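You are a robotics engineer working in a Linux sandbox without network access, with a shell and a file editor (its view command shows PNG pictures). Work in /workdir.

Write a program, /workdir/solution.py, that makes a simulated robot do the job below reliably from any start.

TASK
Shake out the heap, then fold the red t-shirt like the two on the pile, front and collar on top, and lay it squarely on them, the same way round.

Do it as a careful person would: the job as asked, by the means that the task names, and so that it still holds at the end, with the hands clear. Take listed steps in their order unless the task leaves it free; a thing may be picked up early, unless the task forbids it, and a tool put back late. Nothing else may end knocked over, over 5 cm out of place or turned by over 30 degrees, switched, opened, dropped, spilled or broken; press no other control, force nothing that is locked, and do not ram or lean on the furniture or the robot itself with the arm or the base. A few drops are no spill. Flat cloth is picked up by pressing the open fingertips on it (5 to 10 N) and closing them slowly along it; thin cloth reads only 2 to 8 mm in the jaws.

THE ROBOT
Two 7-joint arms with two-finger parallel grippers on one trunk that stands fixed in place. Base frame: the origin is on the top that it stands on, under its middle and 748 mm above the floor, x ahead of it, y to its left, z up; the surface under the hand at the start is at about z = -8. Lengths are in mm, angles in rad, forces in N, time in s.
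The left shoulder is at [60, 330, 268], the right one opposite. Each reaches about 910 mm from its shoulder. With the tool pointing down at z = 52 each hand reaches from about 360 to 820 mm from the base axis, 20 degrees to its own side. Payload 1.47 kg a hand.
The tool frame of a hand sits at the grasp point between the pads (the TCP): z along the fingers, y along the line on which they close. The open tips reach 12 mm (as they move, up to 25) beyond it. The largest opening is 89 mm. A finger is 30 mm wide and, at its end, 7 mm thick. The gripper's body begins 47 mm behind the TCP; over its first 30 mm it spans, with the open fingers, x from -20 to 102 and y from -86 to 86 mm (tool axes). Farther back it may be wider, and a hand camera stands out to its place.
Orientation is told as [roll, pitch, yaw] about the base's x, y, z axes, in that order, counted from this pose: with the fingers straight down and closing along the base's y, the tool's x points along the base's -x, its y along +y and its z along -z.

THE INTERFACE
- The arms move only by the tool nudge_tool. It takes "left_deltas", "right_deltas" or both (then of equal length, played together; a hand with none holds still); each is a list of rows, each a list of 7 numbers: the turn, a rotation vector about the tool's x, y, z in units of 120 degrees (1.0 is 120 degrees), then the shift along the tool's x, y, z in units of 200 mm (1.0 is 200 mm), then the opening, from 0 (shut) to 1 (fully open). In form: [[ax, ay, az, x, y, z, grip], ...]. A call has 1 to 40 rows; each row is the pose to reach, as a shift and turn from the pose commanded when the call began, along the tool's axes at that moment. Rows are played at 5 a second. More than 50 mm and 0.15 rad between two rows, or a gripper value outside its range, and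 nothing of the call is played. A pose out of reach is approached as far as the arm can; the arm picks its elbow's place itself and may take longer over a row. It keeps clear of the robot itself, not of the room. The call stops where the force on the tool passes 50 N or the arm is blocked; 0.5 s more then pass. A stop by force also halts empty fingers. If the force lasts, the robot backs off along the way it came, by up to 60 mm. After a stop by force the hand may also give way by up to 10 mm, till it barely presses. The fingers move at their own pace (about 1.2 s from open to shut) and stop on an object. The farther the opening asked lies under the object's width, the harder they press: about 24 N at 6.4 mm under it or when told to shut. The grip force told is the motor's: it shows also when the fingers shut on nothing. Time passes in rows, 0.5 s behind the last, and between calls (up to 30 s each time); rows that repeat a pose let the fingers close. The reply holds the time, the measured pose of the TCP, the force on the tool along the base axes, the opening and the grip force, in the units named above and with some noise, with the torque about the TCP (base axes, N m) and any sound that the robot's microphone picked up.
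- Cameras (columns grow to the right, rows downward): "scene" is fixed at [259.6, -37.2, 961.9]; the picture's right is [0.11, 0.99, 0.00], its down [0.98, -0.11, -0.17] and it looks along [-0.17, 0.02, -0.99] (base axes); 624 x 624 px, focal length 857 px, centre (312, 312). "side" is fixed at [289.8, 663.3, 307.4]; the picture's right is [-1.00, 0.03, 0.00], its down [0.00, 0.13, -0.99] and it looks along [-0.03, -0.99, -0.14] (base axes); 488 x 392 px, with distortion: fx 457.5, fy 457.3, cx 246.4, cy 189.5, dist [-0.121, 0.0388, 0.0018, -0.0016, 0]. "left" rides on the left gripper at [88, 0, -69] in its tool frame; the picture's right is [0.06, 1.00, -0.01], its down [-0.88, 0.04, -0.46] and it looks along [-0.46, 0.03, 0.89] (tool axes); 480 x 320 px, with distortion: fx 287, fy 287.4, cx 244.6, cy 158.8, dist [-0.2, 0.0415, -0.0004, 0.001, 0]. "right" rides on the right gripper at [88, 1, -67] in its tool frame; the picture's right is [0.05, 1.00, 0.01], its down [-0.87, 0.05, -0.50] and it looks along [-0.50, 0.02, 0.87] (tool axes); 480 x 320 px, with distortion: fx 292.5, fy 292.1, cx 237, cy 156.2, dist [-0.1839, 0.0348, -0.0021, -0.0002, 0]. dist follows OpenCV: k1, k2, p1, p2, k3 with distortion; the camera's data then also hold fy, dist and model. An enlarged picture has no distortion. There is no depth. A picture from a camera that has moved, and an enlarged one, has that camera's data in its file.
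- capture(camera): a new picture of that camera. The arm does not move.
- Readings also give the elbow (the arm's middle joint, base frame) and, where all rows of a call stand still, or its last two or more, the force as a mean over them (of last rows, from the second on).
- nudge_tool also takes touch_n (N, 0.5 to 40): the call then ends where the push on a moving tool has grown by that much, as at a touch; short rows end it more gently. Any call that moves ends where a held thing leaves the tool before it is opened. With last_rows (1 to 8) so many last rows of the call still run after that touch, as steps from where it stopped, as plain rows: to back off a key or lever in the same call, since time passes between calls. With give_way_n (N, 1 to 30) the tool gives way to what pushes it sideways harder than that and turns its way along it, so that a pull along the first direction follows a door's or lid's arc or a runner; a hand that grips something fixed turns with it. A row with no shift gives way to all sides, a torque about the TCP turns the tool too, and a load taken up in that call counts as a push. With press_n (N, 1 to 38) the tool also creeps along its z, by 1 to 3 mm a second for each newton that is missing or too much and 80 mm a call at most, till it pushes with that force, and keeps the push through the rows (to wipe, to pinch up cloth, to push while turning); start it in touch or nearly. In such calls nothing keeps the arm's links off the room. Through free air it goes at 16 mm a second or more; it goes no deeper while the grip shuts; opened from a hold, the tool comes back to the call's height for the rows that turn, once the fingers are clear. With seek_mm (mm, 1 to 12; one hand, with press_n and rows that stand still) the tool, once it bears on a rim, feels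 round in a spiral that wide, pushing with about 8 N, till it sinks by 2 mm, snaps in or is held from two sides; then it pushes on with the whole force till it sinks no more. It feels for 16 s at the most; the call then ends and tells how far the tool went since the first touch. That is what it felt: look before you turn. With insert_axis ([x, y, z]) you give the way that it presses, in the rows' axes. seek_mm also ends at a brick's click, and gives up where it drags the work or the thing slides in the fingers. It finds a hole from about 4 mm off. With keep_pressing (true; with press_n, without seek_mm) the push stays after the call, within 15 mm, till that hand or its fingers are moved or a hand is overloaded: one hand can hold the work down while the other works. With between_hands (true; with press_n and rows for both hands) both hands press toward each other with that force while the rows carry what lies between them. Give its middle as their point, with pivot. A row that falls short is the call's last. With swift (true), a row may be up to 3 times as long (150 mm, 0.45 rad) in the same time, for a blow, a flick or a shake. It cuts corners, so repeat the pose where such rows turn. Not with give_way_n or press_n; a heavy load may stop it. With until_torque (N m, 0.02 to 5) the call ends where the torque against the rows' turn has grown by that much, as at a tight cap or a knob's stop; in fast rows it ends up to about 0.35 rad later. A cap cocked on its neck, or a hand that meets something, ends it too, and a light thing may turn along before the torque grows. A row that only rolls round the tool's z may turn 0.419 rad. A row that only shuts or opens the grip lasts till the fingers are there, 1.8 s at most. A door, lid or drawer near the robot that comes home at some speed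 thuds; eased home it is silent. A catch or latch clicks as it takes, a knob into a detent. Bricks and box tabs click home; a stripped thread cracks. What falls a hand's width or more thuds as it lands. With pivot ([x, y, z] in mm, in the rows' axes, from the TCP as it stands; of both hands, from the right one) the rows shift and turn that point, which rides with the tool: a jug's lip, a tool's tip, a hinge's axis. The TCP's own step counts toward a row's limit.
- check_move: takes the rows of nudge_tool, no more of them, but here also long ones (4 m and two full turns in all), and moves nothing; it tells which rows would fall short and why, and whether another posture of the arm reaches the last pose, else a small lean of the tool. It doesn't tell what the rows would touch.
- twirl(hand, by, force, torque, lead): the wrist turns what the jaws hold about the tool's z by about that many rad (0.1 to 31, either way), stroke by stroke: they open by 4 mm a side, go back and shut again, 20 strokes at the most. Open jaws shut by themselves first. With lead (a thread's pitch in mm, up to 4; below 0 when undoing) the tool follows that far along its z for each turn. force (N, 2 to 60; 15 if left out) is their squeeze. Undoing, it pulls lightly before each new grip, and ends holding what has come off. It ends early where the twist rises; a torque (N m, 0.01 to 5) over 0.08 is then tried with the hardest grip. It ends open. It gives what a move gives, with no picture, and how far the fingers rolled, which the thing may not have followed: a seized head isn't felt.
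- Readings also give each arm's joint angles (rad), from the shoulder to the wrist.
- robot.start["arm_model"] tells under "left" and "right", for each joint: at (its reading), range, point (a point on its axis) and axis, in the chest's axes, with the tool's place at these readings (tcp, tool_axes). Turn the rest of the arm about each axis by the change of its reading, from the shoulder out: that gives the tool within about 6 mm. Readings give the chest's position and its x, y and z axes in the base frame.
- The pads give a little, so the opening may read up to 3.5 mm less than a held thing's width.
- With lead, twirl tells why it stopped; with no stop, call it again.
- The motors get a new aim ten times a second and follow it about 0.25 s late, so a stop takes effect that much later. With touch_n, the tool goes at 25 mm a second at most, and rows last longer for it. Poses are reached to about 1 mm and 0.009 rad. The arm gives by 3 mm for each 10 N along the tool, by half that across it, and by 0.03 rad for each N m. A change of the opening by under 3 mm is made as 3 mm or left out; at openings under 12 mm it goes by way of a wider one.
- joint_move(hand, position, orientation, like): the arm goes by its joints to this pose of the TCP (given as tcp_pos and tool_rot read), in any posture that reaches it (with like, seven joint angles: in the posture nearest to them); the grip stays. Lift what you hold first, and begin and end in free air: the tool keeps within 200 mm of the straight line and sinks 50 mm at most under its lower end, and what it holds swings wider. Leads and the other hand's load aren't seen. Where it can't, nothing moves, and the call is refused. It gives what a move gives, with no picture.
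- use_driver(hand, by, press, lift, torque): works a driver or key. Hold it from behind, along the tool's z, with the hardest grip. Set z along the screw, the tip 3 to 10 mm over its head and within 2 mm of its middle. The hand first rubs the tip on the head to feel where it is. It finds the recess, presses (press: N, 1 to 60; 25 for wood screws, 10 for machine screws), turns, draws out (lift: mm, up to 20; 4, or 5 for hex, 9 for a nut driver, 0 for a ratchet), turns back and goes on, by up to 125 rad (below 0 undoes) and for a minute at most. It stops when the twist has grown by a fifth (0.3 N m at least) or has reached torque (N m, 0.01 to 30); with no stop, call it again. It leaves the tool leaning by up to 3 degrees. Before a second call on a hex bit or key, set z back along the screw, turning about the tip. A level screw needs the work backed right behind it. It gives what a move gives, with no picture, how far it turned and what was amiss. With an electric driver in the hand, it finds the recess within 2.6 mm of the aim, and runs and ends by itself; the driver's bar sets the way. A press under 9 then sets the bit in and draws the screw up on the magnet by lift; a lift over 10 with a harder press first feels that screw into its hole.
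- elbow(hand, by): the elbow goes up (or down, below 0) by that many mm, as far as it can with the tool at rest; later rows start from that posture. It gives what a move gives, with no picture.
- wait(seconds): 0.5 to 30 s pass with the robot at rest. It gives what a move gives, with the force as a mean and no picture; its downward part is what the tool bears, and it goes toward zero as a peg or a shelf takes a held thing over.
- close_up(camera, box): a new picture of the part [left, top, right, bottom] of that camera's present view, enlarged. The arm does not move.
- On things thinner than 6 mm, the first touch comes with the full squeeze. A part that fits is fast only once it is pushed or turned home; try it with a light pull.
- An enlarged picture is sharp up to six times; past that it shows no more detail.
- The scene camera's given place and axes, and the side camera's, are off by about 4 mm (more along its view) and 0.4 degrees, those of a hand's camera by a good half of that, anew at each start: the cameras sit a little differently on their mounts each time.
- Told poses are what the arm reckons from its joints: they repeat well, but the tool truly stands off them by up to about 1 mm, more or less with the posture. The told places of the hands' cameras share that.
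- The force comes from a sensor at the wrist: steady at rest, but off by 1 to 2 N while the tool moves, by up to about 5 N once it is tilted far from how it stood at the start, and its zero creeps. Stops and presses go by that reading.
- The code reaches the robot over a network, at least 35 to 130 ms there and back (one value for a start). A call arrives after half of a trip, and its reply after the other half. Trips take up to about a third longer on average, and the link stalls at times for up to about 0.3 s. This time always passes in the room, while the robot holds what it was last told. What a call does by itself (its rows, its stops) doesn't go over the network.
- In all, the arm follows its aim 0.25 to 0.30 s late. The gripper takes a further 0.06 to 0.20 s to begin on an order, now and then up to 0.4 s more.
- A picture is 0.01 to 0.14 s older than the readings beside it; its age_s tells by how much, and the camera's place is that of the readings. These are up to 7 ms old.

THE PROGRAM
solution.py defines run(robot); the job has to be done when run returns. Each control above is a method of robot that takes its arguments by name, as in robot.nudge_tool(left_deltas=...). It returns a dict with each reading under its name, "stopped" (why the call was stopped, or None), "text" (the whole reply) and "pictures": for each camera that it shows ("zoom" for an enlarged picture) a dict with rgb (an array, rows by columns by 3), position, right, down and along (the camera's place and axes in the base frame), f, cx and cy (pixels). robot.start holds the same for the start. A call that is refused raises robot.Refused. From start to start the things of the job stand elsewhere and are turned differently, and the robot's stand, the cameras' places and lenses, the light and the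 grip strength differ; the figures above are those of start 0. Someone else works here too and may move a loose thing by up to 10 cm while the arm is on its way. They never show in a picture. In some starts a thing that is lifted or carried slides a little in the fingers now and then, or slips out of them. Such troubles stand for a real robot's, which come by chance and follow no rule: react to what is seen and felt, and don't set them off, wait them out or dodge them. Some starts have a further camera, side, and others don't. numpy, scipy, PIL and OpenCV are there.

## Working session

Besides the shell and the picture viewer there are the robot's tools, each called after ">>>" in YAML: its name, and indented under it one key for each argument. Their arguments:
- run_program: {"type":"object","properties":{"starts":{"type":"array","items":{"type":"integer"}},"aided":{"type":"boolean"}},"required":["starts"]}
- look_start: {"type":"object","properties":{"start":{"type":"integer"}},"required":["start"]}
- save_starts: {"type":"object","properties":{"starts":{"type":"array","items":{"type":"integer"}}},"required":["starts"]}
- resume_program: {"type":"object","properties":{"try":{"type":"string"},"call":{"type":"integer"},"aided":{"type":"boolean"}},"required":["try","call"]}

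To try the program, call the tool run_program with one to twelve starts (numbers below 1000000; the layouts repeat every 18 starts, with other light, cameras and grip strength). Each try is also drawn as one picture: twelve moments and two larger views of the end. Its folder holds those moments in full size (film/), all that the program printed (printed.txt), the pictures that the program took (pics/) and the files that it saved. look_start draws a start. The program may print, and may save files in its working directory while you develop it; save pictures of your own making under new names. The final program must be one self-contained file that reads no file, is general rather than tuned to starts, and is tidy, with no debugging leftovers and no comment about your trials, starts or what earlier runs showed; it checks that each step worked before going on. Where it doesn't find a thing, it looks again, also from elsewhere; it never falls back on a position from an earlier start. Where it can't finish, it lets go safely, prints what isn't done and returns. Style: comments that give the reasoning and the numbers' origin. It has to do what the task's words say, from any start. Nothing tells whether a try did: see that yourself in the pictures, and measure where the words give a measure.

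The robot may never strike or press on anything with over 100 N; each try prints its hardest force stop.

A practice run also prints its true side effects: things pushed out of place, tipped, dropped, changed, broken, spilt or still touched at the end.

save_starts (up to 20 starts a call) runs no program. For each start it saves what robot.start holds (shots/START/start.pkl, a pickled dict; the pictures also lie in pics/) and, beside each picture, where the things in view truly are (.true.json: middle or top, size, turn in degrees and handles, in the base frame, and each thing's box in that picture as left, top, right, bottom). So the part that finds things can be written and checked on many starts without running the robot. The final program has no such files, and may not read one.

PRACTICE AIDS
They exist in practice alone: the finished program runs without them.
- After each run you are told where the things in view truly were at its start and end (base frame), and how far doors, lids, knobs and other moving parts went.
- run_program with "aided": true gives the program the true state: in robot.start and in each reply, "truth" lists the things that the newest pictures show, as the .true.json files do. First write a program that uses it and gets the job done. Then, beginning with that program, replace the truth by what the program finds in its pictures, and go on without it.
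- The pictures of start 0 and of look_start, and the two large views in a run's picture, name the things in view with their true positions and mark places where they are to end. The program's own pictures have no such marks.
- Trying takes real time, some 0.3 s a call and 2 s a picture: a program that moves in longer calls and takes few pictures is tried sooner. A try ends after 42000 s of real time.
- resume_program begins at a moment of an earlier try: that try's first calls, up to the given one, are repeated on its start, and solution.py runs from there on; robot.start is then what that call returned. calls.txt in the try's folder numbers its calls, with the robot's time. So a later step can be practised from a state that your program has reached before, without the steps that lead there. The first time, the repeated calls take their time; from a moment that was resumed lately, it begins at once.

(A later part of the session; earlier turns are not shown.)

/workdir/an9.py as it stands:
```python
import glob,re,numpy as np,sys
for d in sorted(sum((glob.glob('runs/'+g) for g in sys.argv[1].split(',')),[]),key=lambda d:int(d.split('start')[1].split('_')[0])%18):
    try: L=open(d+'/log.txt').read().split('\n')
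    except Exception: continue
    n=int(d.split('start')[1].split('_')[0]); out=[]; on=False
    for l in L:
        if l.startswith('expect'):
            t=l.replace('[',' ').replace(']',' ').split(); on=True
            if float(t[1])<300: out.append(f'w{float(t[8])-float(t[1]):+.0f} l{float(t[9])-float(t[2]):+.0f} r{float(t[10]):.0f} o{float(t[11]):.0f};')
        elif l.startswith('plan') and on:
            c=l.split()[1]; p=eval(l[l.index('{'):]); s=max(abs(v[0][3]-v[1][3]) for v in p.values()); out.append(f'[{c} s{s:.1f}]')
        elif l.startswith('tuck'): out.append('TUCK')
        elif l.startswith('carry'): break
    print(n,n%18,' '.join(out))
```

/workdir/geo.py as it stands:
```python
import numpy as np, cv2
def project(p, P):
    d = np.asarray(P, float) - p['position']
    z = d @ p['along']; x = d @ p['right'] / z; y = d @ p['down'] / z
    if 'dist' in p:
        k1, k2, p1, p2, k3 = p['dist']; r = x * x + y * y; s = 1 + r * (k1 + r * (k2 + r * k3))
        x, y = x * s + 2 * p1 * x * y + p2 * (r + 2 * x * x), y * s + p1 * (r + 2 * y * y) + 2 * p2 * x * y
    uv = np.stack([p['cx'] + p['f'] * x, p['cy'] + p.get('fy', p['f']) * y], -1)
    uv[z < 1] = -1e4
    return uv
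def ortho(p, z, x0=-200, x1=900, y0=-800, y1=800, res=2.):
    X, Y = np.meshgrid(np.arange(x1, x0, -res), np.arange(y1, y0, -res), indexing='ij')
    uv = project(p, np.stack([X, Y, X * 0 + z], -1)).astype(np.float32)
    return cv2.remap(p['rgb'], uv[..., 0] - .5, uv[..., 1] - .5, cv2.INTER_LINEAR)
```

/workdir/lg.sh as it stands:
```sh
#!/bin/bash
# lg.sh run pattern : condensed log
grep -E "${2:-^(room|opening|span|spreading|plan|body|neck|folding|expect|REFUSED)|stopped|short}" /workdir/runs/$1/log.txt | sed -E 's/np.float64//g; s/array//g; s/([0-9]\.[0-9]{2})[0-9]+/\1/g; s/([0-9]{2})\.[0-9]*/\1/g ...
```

>>> run_program:
  starts: [510,513,528,531,533,535,550,551,568,569,586,604]

```text
start 510: the program ran to its end; ended at 393 s after 191 calls; force stops 0; side effects: none; picture: runs/031_start510/film.png
truly, at the start (base frame, mm): red t-shirt middle [376.0, -197.0, 27.0], its own corners (two of the hem, then the upper outer ends) [[300.0, -175.0, -3.0], [371.0, -192.0, -3.0], [390.0, -307.0, -3.0], [349.0, -106.0, -3.0]], the middle of its top edge [448.0, -246.0, 1.0], 21% lying open; red banana plug middle [383.0, -487.0, 2.0], turned -104.0 degrees; red banana plug middle [397.0, -527.0, 1.0], turned -96.0 degrees; red patch lead middle [293.0, -496.0, -2.0]; blue banana plug middle [367.0, -643.0, 2.0], turned -50.0 degrees; blue banana plug middle [274.0, -570.0, 1.0], turned -36.0 degrees; folded yellow t-shirt middle [263.0, 139.0, 26.0]; folded blue t-shirt middle [269.0, 133.0, 6.0]; blue patch lead middle [253.0, -676.0, -2.0]; wiring chart middle [590.0, -826.0, 128.0], turned -95.0 degrees
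truly, at the end (base frame, mm): red t-shirt middle [265.0, 152.0, 38.0], its own corners (two of the hem, then the upper outer ends) [[323.0, 52.0, 42.0], [243.0, 74.0, 33.0], [230.0, 126.0, 33.0], [305.0, 133.0, 35.0]], the middle of its top edge [262.0, 42.0, 38.0], 26% lying open; folded yellow t-shirt middle [264.0, 141.0, 19.0]; folded blue t-shirt middle [269.0, 134.0, 3.0]; red patch lead middle [293.0, -496.0, -2.0]; blue banana plug middle [274.0, -570.0, 1.0], turned -36.0 degrees; red banana plug middle [383.0, -487.0, 2.0], turned -104.0 degrees; red banana plug middle [397.0, -527.0, 1.0], turned -96.0 degrees; blue patch lead middle [253.0, -676.0, -2.0]; blue banana plug middle [367.0, -643.0, 2.0], turned -50.0 degrees
edges [5. 9. 8. 6.] size 174 220 turn 3.0 over 4 rough 9.6 True
The red shirt lies folded on the pile.

start 513: the program ran to its end; ended at 398 s after 205 calls; force stops 0; side effects: none; picture: runs/031_start513/film.png
truly, at the start (base frame, mm): red t-shirt middle [286.0, 184.0, 29.0], its own corners (two of the hem, then the upper outer ends) [[365.0, 176.0, -1.0], [292.0, 180.0, -1.0], [253.0, 290.0, -2.0], [328.0, 100.0, -2.0]], the middle of its top edge [207.0, 220.0, 3.0], 21% lying open; red patch lead middle [288.0, 514.0, 0.0]; folded yellow t-shirt middle [177.0, -125.0, 27.0]; blue patch lead middle [329.0, 673.0, 0.0]; red banana plug middle [235.0, 588.0, 3.0], turned 56.0 degrees; folded blue t-shirt middle [170.0, -120.0, 7.0]; red banana plug middle [167.0, 520.0, 3.0], turned 80.0 degrees
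truly, at the end (base frame, mm): red t-shirt middle [172.0, -145.0, 39.0], its own corners (two of the hem, then the upper outer ends) [[88.0, -69.0, 37.0], [217.0, -53.0, 34.0], [202.0, -115.0, 30.0], [114.0, -131.0, 36.0]], the middle of its top edge [161.0, -25.0, 40.0], 28% lying open; folded yellow t-shirt middle [177.0, -129.0, 20.0]; folded blue t-shirt middle [170.0, -121.0, 5.0]; red patch lead middle [288.0, 514.0, 0.0]; red banana plug middle [167.0, 520.0, 3.0], turned 80.0 degrees; red banana plug middle [235.0, 588.0, 3.0], turned 56.0 degrees
edges [ 9. 12.  9.  3.] size 186 232 turn 1.0 over 8 rough 10.0 True
The red shirt lies folded on the pile.

start 528: the program ran to its end; ended at 386 s after 186 calls; force stops 0; side effects: none; picture: runs/031_start528/film.png
truly, at the start (base frame, mm): red t-shirt middle [376.0, -197.0, 27.0], its own corners (two of the hem, then the upper outer ends) [[300.0, -175.0, -3.0], [371.0, -192.0, -3.0], [390.0, -307.0, -3.0], [349.0, -107.0, -3.0]], the middle of its top edge [447.0, -247.0, 1.0], 21% lying open; red banana plug middle [397.0, -528.0, 1.0], turned -96.0 degrees; red banana plug middle [383.0, -487.0, 2.0], turned -104.0 degrees; red patch lead middle [293.0, -496.0, -2.0]; blue banana plug middle [366.0, -643.0, 2.0], turned -50.0 degrees; blue banana plug middle [274.0, -571.0, 1.0], turned -36.0 degrees; blue patch lead middle [253.0, -676.0, -2.0]; folded yellow t-shirt middle [263.0, 139.0, 26.0]; wiring chart middle [590.0, -827.0, 128.0], turned -95.0 degrees; folded blue t-shirt middle [269.0, 133.0, 6.0]
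truly, at the end (base frame, mm): red t-shirt middle [266.0, 154.0, 37.0], its own corners (two of the hem, then the upper outer ends) [[345.0, 57.0, 39.0], [238.0, 57.0, 37.0], [207.0, 125.0, 40.0], [302.0, 114.0, 30.0]], the middle of its top edge [269.0, 47.0, 37.0], 26% lying open; folded yellow t-shirt middle [264.0, 142.0, 19.0]; folded blue t-shirt middle [270.0, 134.0, 3.0]; red patch lead middle [293.0, -496.0, -2.0]; blue banana plug middle [274.0, -571.0, 1.0], turned -36.0 degrees; red banana plug middle [383.0, -487.0, 2.0], turned -104.0 degrees; red banana plug middle [397.0, -528.0, 1.0], turned -96.0 degrees; blue patch lead middle [253.0, -676.0, -2.0]; blue banana plug middle [366.0, -643.0, 2.0], turned -50.0 degrees
edges [ 5. 10. 21. -2.] size 174 224 turn 7.0 over 6 rough 10.3 True
The red shirt lies folded on the pile.

start 531: the program ran to its end; ended at 387 s after 199 calls; force stops 0; side effects: none; picture: runs/031_start531/film.png
truly, at the start (base frame, mm): red t-shirt middle [286.0, 184.0, 29.0], its own corners (two of the hem, then the upper outer ends) [[365.0, 176.0, -1.0], [292.0, 180.0, -1.0], [253.0, 290.0, -2.0], [328.0, 100.0, -2.0]], the middle of its top edge [207.0, 220.0, 3.0], 21% lying open; red patch lead middle [288.0, 514.0, 0.0]; red banana plug middle [167.0, 520.0, 3.0], turned 80.0 degrees; red banana plug middle [235.0, 588.0, 3.0], turned 56.0 degrees; folded yellow t-shirt middle [177.0, -125.0, 27.0]; folded blue t-shirt middle [170.0, -120.0, 7.0]; blue patch lead middle [329.0, 673.0, 0.0]; blue banana plug middle [247.0, 658.0, 3.0], turned 81.0 degrees; blue banana plug middle [218.0, 677.0, 3.0], turned 94.0 degrees
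truly, at the end (base frame, mm): red t-shirt middle [170.0, -143.0, 40.0], its own corners (two of the hem, then the upper outer ends) [[74.0, -55.0, 44.0], [182.0, -63.0, 34.0], [228.0, -124.0, 35.0], [124.0, -120.0, 36.0]], the middle of its top edge [146.0, -25.0, 40.0], 27% lying open; folded yellow t-shirt middle [178.0, -127.0, 21.0]; folded blue t-shirt middle [170.0, -121.0, 5.0]; red patch lead middle [288.0, 514.0, 0.0]; red banana plug middle [167.0, 520.0, 3.0], turned 80.0 degrees; red banana plug middle [235.0, 588.0, 3.0], turned 56.0 degrees; blue banana plug middle [247.0, 658.0, 3.0], turned 81.0 degrees; blue banana plug middle [218.0, 677.0, 3.0], turned 94.0 degrees; blue patch lead middle [329.0, 673.0, 0.0]
edges [ 8.  8. 17. -6.] size 180 230 turn 1.0 over 5 rough 11.8 True
The red shirt lies folded on the pile.

start 533: the program ran to its end; ended at 400 s after 185 calls; force stops 0; side effects: none; picture: runs/031_start533/film.png
truly, at the start (base frame, mm): red t-shirt middle [363.0, -182.0, 27.0], its own corners (two of the hem, then the upper outer ends) [[285.0, -192.0, -3.0], [357.0, -179.0, -3.0], [419.0, -278.0, -3.0], [304.0, -109.0, -3.0]], the middle of its top edge [448.0, -200.0, 1.0], 20% lying open; blue banana plug middle [358.0, -558.0, 1.0], turned -80.0 degrees; red banana plug middle [318.0, -507.0, 1.0], turned -82.0 degrees; red banana plug middle [322.0, -450.0, 1.0], turned -88.0 degrees; blue banana plug middle [340.0, -622.0, 1.0], turned -87.0 degrees; blue patch lead middle [251.0, -594.0, -2.0]; red patch lead middle [222.0, -485.0, -2.0]; folded yellow t-shirt middle [269.0, 92.0, 25.0]; folded blue t-shirt middle [275.0, 98.0, 5.0]; wiring chart middle [594.0, -816.0, 128.0], turned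 -92.0 degrees
truly, at the end (base frame, mm): red t-shirt middle [248.0, 97.0, 38.0], its own corners (two of the hem, then the upper outer ends) [[354.0, 122.0, 38.0], [336.0, 34.0, 36.0], [269.0, 27.0, 46.0], [267.0, 148.0, 35.0]], the middle of its top edge [360.0, 96.0, 36.0], 24% lying open; folded yellow t-shirt middle [268.0, 101.0, 19.0]; red patch lead middle [222.0, -485.0, -2.0]; red banana plug middle [318.0, -507.0, 1.0], turned -82.0 degrees; red banana plug middle [322.0, -450.0, 1.0], turned -88.0 degrees; folded blue t-shirt middle [275.0, 106.0, 3.0]; blue patch lead middle [251.0, -594.0, -2.0]; blue banana plug middle [358.0, -558.0, 1.0], turned -80.0 degrees; blue banana plug middle [340.0, -622.0, 1.0], turned -87.0 degrees
edges [-9. 11. -2.  1.] size 167 222 turn -5.0 over 5 rough 6.6 True
The red shirt lies folded on the pile.

start 535: the program ran to its end; ended at 484 s after 212 calls; force stops 0; side effects: none; picture: runs/031_start535/film.png
truly, at the start (base frame, mm): red t-shirt middle [290.0, 210.0, 27.0], its own corners (two of the hem, then the upper outer ends) [[212.0, 197.0, -3.0], [283.0, 213.0, -3.0], [350.0, 118.0, -3.0], [227.0, 280.0, -3.0]], the middle of its top edge [376.0, 197.0, 1.0], 21% lying open; red banana plug middle [280.0, -93.0, 1.0], turned -89.0 degrees; blue banana plug middle [329.0, -169.0, 1.0], turned -75.0 degrees; folded yellow t-shirt middle [148.0, 537.0, 25.0]; red banana plug middle [269.0, -115.0, 1.0], turned -98.0 degrees; folded blue t-shirt middle [155.0, 542.0, 5.0]; blue banana plug middle [336.0, -245.0, 1.0], turned -119.0 degrees
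truly, at the end (base frame, mm): red t-shirt middle [148.0, 539.0, 40.0], its own corners (two of the hem, then the upper outer ends) [[250.0, 583.0, 36.0], [226.0, 466.0, 37.0], [177.0, 535.0, 30.0], [161.0, 490.0, 46.0]], the middle of its top edge [250.0, 523.0, 39.0], 26% lying open; folded yellow t-shirt middle [146.0, 542.0, 20.0]; folded blue t-shirt middle [152.0, 547.0, 3.0]
edges [13. -9.  8.  7.] size 183 216 turn 2.0 over 3 rough 8.0 True
The red shirt lies folded on the pile.

start 550: the program ran to its end; ended at 1037 s after 438 calls; force stops 0; side effects: none; picture: runs/031_start550/film.png
truly, at the start (base frame, mm): red t-shirt middle [178.0, -176.0, 28.0], its own corners (two of the hem, then the upper outer ends) [[102.0, -198.0, -3.0], [171.0, -174.0, -3.0], [249.0, -261.0, -3.0], [107.0, -113.0, -3.0]], the middle of its top edge [265.0, -179.0, 1.0], 20% lying open; blue banana plug middle [271.0, -560.0, 2.0], turned -40.0 degrees; red banana plug middle [262.0, -413.0, 2.0], turned -72.0 degrees; blue banana plug middle [216.0, -597.0, 2.0], turned -20.0 degrees; red banana plug middle [194.0, -545.0, 2.0], turned -102.0 degrees; wiring chart middle [560.0, -751.0, 129.0], turned -83.0 degrees; folded yellow t-shirt middle [156.0, 158.0, 26.0]; blue patch lead middle [183.0, -646.0, -1.0]; folded blue t-shirt middle [161.0, 165.0, 6.0]; red patch lead middle [140.0, -463.0, -1.0]
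truly, at the end (base frame, mm): red t-shirt middle [145.0, 170.0, 40.0], its own corners (two of the hem, then the upper outer ends) [[255.0, 215.0, 46.0], [216.0, 118.0, 37.0], [184.0, 102.0, 52.0], [179.0, 231.0, 36.0]], the middle of its top edge [255.0, 171.0, 38.0], 25% lying open; folded yellow t-shirt middle [153.0, 166.0, 20.0]; folded blue t-shirt middle [158.0, 172.0, 4.0]; red banana plug middle [194.0, -545.0, 2.0], turned -102.0 degrees; blue banana plug middle [271.0, -560.0, 2.0], turned -40.0 degrees; red banana plug middle [262.0, -413.0, 2.0], turned -72.0 degrees; blue banana plug middle [216.0, -597.0, 2.0], turned -20.0 degrees; red patch lead middle [140.0, -463.0, -1.0]; blue patch lead middle [183.0, -646.0, -1.0]
Setback: a fold did not lie as it should.
Starting over: the shirt is not on the pile.
edges [ 7. 11.  7. -5.] size 178 228 turn -1.0 over 7 rough 9.9 True
The red shirt lies folded on the pile.

start 551: the program ran to its end; ended at 391 s after 180 calls; force stops 0; side effects: none; picture: runs/031_start551/film.png
truly, at the start (base frame, mm): red t-shirt middle [363.0, -182.0, 27.0], its own corners (two of the hem, then the upper outer ends) [[285.0, -192.0, -3.0], [357.0, -179.0, -3.0], [419.0, -278.0, -3.0], [304.0, -109.0, -3.0]], the middle of its top edge [448.0, -200.0, 1.0], 20% lying open; folded yellow t-shirt middle [269.0, 92.0, 25.0]; red banana plug middle [322.0, -450.0, 1.0], turned -88.0 degrees; red banana plug middle [318.0, -507.0, 1.0], turned -82.0 degrees; blue banana plug middle [358.0, -558.0, 1.0], turned -80.0 degrees; folded blue t-shirt middle [275.0, 98.0, 5.0]; blue banana plug middle [340.0, -622.0, 1.0], turned -87.0 degrees; red patch lead middle [222.0, -485.0, -2.0];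 blue patch lead middle [251.0, -594.0, -2.0]
truly, at the end (base frame, mm): red t-shirt middle [243.0, 97.0, 39.0], its own corners (two of the hem, then the upper outer ends) [[349.0, 113.0, 43.0], [345.0, 55.0, 34.0], [277.0, 49.0, 44.0], [244.0, 103.0, 45.0]], the middle of its top edge [356.0, 101.0, 46.0], 25% lying open; folded yellow t-shirt middle [268.0, 93.0, 19.0]; red patch lead middle [222.0, -485.0, -2.0]; red banana plug middle [322.0, -450.0, 1.0], turned -88.0 degrees; folded blue t-shirt middle [275.0, 98.0, 3.0]
truly, parts that move: door bolt slides from 0 (shut) to 40 (open) mm: 0 at the start, 0 to 0 on the way, 0 at the end
edges [ -4.  19.  14. -10.] size 171 218 turn 5.0 over 6 rough 9.7 True
The red shirt lies folded on the pile.

start 568: the program ran to its end; ended at 568 s after 249 calls; force stops 0; side effects: none; picture: runs/031_start568/film.png
truly, at the start (base frame, mm): red t-shirt middle [178.0, -176.0, 28.0], its own corners (two of the hem, then the upper outer ends) [[102.0, -198.0, -3.0], [171.0, -174.0, -3.0], [249.0, -261.0, -3.0], [107.0, -113.0, -3.0]], the middle of its top edge [265.0, -179.0, 1.0], 20% lying open; blue banana plug middle [271.0, -560.0, 2.0], turned -40.0 degrees; red banana plug middle [262.0, -413.0, 2.0], turned -72.0 degrees; blue banana plug middle [216.0, -597.0, 2.0], turned -20.0 degrees; red banana plug middle [194.0, -545.0, 2.0], turned -102.0 degrees; wiring chart middle [560.0, -751.0, 129.0], turned -83.0 degrees; blue patch lead middle [183.0, -646.0, -1.0]; red patch lead middle [140.0, -463.0, -1.0]; folded yellow t-shirt middle [156.0, 158.0, 26.0]
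truly, at the end (base frame, mm): red t-shirt middle [151.0, 159.0, 39.0], its own corners (two of the hem, then the upper outer ends) [[244.0, 229.0, 44.0], [240.0, 106.0, 35.0], [176.0, 97.0, 45.0], [163.0, 232.0, 35.0]], the middle of its top edge [269.0, 166.0, 39.0], 26% lying open; folded yellow t-shirt middle [156.0, 159.0, 20.0]; folded blue t-shirt middle [161.0, 165.0, 4.0]; red banana plug middle [194.0, -545.0, 2.0], turned -102.0 degrees; blue banana plug middle [271.0, -560.0, 2.0], turned -40.0 degrees; red banana plug middle [262.0, -413.0, 2.0], turned -72.0 degrees; blue banana plug middle [216.0, -597.0, 2.0], turned -20.0 degrees; red patch lead middle [140.0, -463.0, -1.0]; blue patch lead middle [183.0, -646.0, -1.0]
truly, parts that move: door bolt slides from 0 (shut) to 40 (open) mm: 0 at the start, 0 to 0 on the way, 0 at the end
edges [13.  1. -5.  2.] size 176 230 turn 2.0 over 5 rough 7.6 True
The red shirt lies folded on the pile.

start 569: the program ran to its end; ended at 398 s after 176 calls; force stops 0; side effects: none; picture: runs/031_start569/film.png
truly, at the start (base frame, mm): red t-shirt middle [363.0, -182.0, 27.0], its own corners (two of the hem, then the upper outer ends) [[285.0, -192.0, -3.0], [357.0, -179.0, -3.0], [419.0, -278.0, -3.0], [304.0, -109.0, -3.0]], the middle of its top edge [448.0, -200.0, 1.0], 20% lying open; red banana plug middle [322.0, -450.0, 1.0], turned -88.0 degrees; red banana plug middle [318.0, -507.0, 1.0], turned -82.0 degrees; folded yellow t-shirt middle [269.0, 92.0, 25.0]; blue banana plug middle [358.0, -558.0, 1.0], turned -80.0 degrees; folded blue t-shirt middle [275.0, 98.0, 5.0]; red patch lead middle [222.0, -485.0, -2.0]; blue banana plug middle [340.0, -622.0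, 1.0], turned -87.0 degrees; blue patch lead middle [251.0, -594.0, -2.0]
truly, at the end (base frame, mm): red t-shirt middle [257.0, 100.0, 36.0], its own corners (two of the hem, then the upper outer ends) [[371.0, 163.0, 45.0], [355.0, 69.0, 42.0], [286.0, 62.0, 33.0], [269.0, 133.0, 30.0]], the middle of its top edge [360.0, 83.0, 48.0], 26% lying open; folded yellow t-shirt middle [266.0, 93.0, 19.0]; folded blue t-shirt middle [274.0, 98.0, 3.0]; red patch lead middle [222.0, -485.0, -2.0]; red banana plug middle [318.0, -507.0, 1.0], turned -82.0 degrees; red banana plug middle [322.0, -450.0, 1.0], turned -88.0 degrees; blue patch lead middle [251.0, -594.0, -2.0]; blue banana plug middle [358.0, -558.0, 1.0], turned -80.0 degrees; blue banana plug middle [340.0, -622.0, 1.0], turned -87.0 degrees
edges [-4.  3. 14. -6.] size 178 216 turn 3.0 over 4 rough 7.5 True
The red shirt lies folded on the pile.

start 586: the program ran to its end; ended at 539 s after 229 calls; force stops 0; side effects: none; picture: runs/031_start586/film.png
truly, at the start (base frame, mm): red t-shirt middle [178.0, -176.0, 28.0], its own corners (two of the hem, then the upper outer ends) [[102.0, -198.0, -3.0], [171.0, -174.0, -3.0], [249.0, -261.0, -3.0], [107.0, -113.0, -3.0]], the middle of its top edge [265.0, -179.0, 1.0], 20% lying open; blue banana plug middle [271.0, -560.0, 2.0], turned -40.0 degrees; red banana plug middle [262.0, -413.0, 2.0], turned -72.0 degrees; wiring chart middle [560.0, -751.0, 129.0], turned -83.0 degrees; blue banana plug middle [216.0, -597.0, 2.0], turned -20.0 degrees; red banana plug middle [194.0, -545.0, 2.0], turned -102.0 degrees; red patch lead middle [140.0, -463.0, -1.0]; blue patch lead middle [183.0, -646.0, -1.0]; folded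 yellow t-shirt middle [156.0, 158.0, 26.0]; folded blue t-shirt middle [161.0, 165.0, 6.0]
truly, at the end (base frame, mm): red t-shirt middle [138.0, 157.0, 41.0], its own corners (two of the hem, then the upper outer ends) [[230.0, 197.0, 38.0], [220.0, 112.0, 30.0], [172.0, 106.0, 48.0], [164.0, 235.0, 40.0]], the middle of its top edge [260.0, 154.0, 39.0], 24% lying open; folded yellow t-shirt middle [158.0, 159.0, 20.0]; folded blue t-shirt middle [163.0, 165.0, 4.0]; red banana plug middle [194.0, -545.0, 2.0], turned -102.0 degrees; blue banana plug middle [271.0, -560.0, 2.0], turned -40.0 degrees; red banana plug middle [262.0, -413.0, 2.0], turned -72.0 degrees; blue banana plug middle [216.0, -597.0, 2.0], turned -20.0 degrees; red patch lead middle [140.0, -463.0, -1.0]; blue patch lead middle [183.0, -646.0, -1.0]
edges [ 5. 16. -6. -6.] size 163 232 turn -2.0 over 4 rough 8.1 True
The red shirt lies folded on the pile.

start 604: the program ran to its end; ended at 577 s after 170 calls; force stops 0; side effects: none; picture: runs/031_start604/film.png
truly, at the start (base frame, mm): red t-shirt middle [178.0, -176.0, 28.0], its own corners (two of the hem, then the upper outer ends) [[102.0, -198.0, -3.0], [171.0, -174.0, -3.0], [249.0, -261.0, -3.0], [107.0, -113.0, -3.0]], the middle of its top edge [265.0, -179.0, 1.0], 20% lying open; blue banana plug middle [271.0, -560.0, 2.0], turned -40.0 degrees; red banana plug middle [262.0, -413.0, 2.0], turned -72.0 degrees; blue banana plug middle [216.0, -597.0, 2.0], turned -20.0 degrees; red banana plug middle [194.0, -545.0, 2.0], turned -102.0 degrees; wiring chart middle [560.0, -751.0, 129.0], turned -83.0 degrees; blue patch lead middle [183.0, -646.0, -1.0]; red patch lead middle [140.0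, -463.0, -1.0]; folded yellow t-shirt middle [156.0, 158.0, 26.0]; folded blue t-shirt middle [161.0, 165.0, 6.0]
truly, at the end (base frame, mm): red t-shirt middle [246.0, -136.0, 3.0], its own corners (two of the hem, then the upper outer ends) [[227.0, -176.0, -3.0], [158.0, -383.0, 7.0], [33.0, -131.0, 0.0], [463.0, 17.0, -2.0]], the middle of its top edge [208.0, 29.0, -2.0], 69% lying open
Trying again: an arm fell short.
Trying again: the arms cannot do that where the shirt lies.
Trying again: the arms cannot do that where the shirt lies.
Trying again: the arms cannot do that where the shirt lies.
Trying again: the arms cannot do that where the shirt lies.
Trying again: the arms cannot do that where the shirt lies.
Trying again: the arms cannot do that where the shirt lies.
The job is not done: the shirt would not lie flat.
```

```bash
cd /workdir; python3 an9.py '031_*' | cut -c1-150; grep -h '^tuck' runs/031*/log.txt; python3 fin.py '031_*' 270 4 final
```

```text
510 6 [8 s0.0] w-0 l-4 r4 o19; [15 s0.7] w-12 l-6 r5 o5; [67 s0.0] w-6 l+6 r3 o4;
528 6 [7 s0.0] w+3 l+8 r4 o29; [12 s0.7] w-9 l+6 r4 o3; [49 s0.0] w-6 l+10 r3 o3;
513 9 [7 s0.0] w-3 l-8 r3 o35; [35 s0.0] w-7 l-4 r3 o4; [19 s0.0] w-2 l-6 r2 o3;
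531 9 [12 s0.0] w-1 l+4 r3 o23; [7 s0.0] w+0 l+6 r9 o42; TUCK w-6 l+4 r3 o5; [16 s0.0] w-2 l+2 r3 o5;
568 10 [18 s0.8] w+1 l-6 r4 o49; [15 s0.8] w-3 l-8 r10 o9; [36 s0.0] w-4 l+8 r8 o11;
604 10 
550 10 [13 s0.8] w+6 l-4 r3 o53; [19 s0.8] w-29 l-8 r12 o17; [37 s0.3] [28 s0.6] [29 s0.6] [42 s0.5] [44 s0.5] [None s0.6] [52 s0.6] [None s0.6] [37 s
586 10 [13 s0.8] w+7 l-4 r5 o46; [20 s0.8] w-8 l+0 r6 o7; [37 s0.0] w-9 l+4 r5 o2;
551 11 [11 s0.0] w+5 l+6 r3 o38; [35 s1.2] w-16 l+0 r6 o5; [40 s0.0] w-4 l+15 r8 o7;
569 11 [9 s0.0] w+5 l+0 r3 o31; [17 s0.7] w-2 l-2 r3 o4; [54 s0.0] w+1 l+6 r3 o2;
533 11 [10 s0.0] w-0 l+6 r4 o47; [7 s0.8] w-10 l+2 r4 o5; [53 s0.0] w-5 l-3 r3 o4;
535 13 [80 s0.0] w-4 l+6 r2 o48; [37 s0.0] w-2 l+6 r3 o4; [51 s0.0] w+6 l+22 r5 o6;
tuck 164.0 -1 99.5 88.86363636363636 3
tuck 336.0 1 125.5 83.9695652173913 4
tuck 216.0 1 98.5 84.27777777777777 4
tuck 318.0 -1 96.5 86.32978723404256 4
tuck 128.0 -1 95.5 83.42553191489363 3
tuck 144.0 -1 94.5 81.97500000000001 3
```

View /workdir/tmp/a.png

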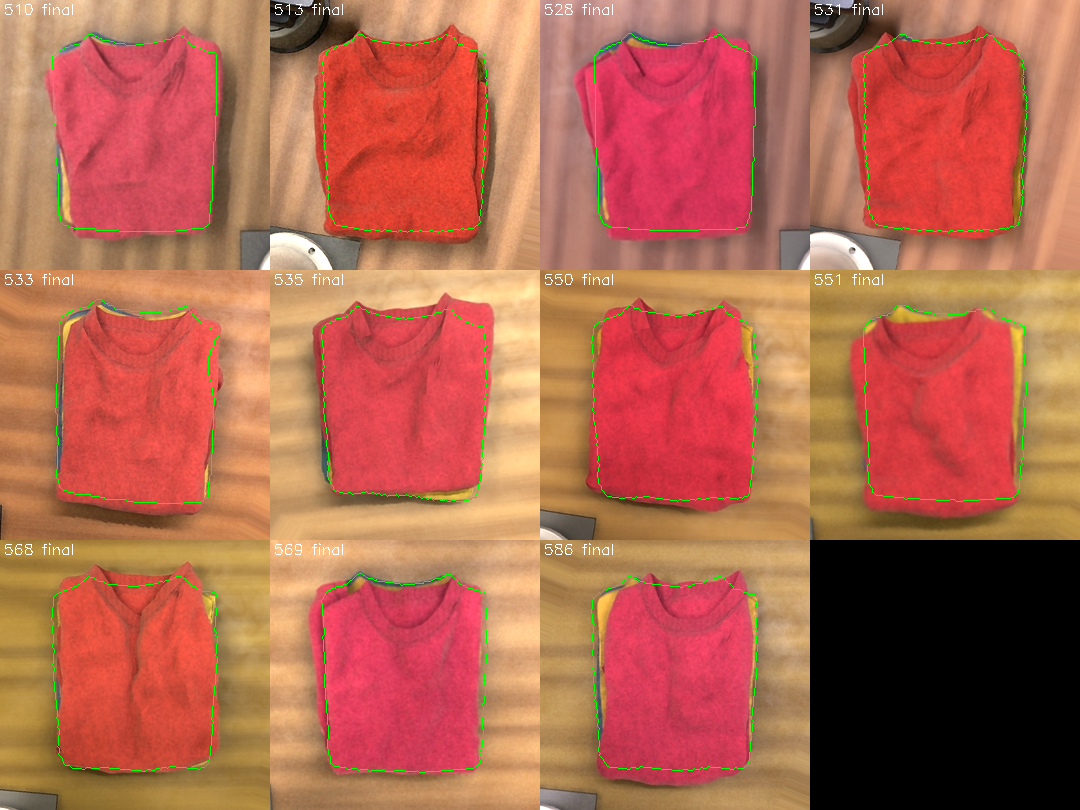

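```bash
cd /workdir; ./lg.sh 031_start604 '^(goal|spreading|plan|body|folding|opening|tips)|short|REFUSED' 260 | cut -c1-260 | head -24; python3 st.py '031_start604,031_start550,031_start568,031_start586' 170 8 'fintuck,final,finback,fetch' x
```

```text
body None False False
opening 37 [ 503,-180 ],[-1.,0.] 173
opening 37 [ 503,-180 ],[-1.,0.] 173
tips [[ 116 ,-123],[ 245 ,-238]]
plan 37 {'left': [[103,-110,-4.27,0.81,-0.1,-0.11,42],[213,27,1.73,-0.04,0.15,-0.01,0.0]],'right': [[250,-256,-4.27,3.42,0.29,0.08,42],[213,-387,1.73,2.57,0.4,0.63,0.0]]}
opening 32 [ 510,-113],[-0.98,-0.17] 391
body [433,-89],[-0.97,-0.24],318,271,5.72,-45,[286,273,272,272,267,268,270,268,268,267,268,261,282] False False
goal 615 [295,64],[ 0.34,-0.94],80
spreading False 465 [380 ,37],[-0.,-1.]
plan 33 {'left': [[383,44,-4.27,1.82,-0.07,0.29,32],[232,12,1.73,3.14,-0.45,0.0,0.0]],'right': [[460,-229,-4.27,4.96,-0.04,0.15,36],[527,18,1.73,6.28,-0.3,0.0,0.0]]}
 check can<approach<pinch<lay_by_hem<spread<wor left hand would fall short: row 8 row 8: the arm would meet the other arm; short by 62 mm and 0.14 rad; another posture of the arm reaches the last pose
plan 39 {'left': [[383,44,-4.27,1.82,-0.04,0.15,32],[232,12,1.73,3.14,-0.3,-0.25,0.0]],'right': [[460,-229,-4.27,1.82,-0.04,0.15,36],[527,18,1.73,3.14,-0.9,0.25,0.0]]}
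 check can<approach<pinch<lay_by_hem<spread<wor left hand would fall short: row 12 row 12: the arm would meet the other arm; short by 176 mm and 0.38 rad; another posture of the arm reaches the last pose
plan None {'left': [[383,44,-4.27,1.82,-0.07,0.29,32],[232,12,1.73,3.14,-0.45,0.0,0.0]],'right': [[460,-229,-4.27,4.96,-0.04,0.15,36],[527,18,1.73,6.28,-0.3,0.0,0.0]]}
[1626s t=207] follow<travel<lay<lay_by_hem<spread<work | l [ 224 -358 470] F[0.2,-1.2,-1.9] w3.2 el[137 225 536] j7 1.9 | r [ 520 -366 472] F[0.6,0.1,0.0] w3.6 el[ 55 -340 566] j7 -2.8 left hand out of reach,approached as far as the arm can: row 9 row 9: the a
[1663s t=209] follow<travel<lay<lay_by_hem<spread<work | l [ 224 -362 470] F[0.0,-0.9,-2.0] w3.2 el[110 220 540] j7 1.9 | r [ 521 -388 469] F[0.2,0.1,0.4] w3.6 el[ 51 -342 565] j7 -2.8 left hand out of reach,approached as far as the arm can: row 1 row 1: the a
[1691s t=211] follow<travel<lay<lay_by_hem<spread<work | l [ 224 -366 469] F[0.7,-0.9,-2.0] w3.2 el[112 218 539] j7 1.9 | r [ 521 -408 467] F[0.2,0.3,0.0] w3.6 el[ 46 -345 565] j7 -2.8 left hand out of reach,approached as far as the arm can: row 1 row 1: the a
[1710s t=212] let_go<spread<work | l [ 223 -376 468] F[-0.8,-1.5,-1.8] w3.2 el[115 209 534] j7 1.9 | r [ 521 -388 470] F[0.1,0.2,0.0] w3.6 el[ 53 -350 565] j7 -2.8 left hand out of reach,approached as far as the arm can: row 1 row 1: the arm would meet the oth
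body None False False
opening 51 [ 481,-125],[-0.98,-0.17] 303
opening 51 [ 481,-125],[-0.98,-0.17] 303
tips [[ 452,-222 ],[271,21]]
plan 24 {'left': [[258,23,-4.27,1.46,-0.0,-0.0,32],[159,29,1.73,1.0,0.29,-0.01,0.0]],'right': [[465,-221,-4.27,1.66,-0.0,0.0,32],[231,-380,1.73,1.2,0.51,0.61,0.0]]}
opening 51 [359,-55 ],[-0.64,-0.77] 481
```

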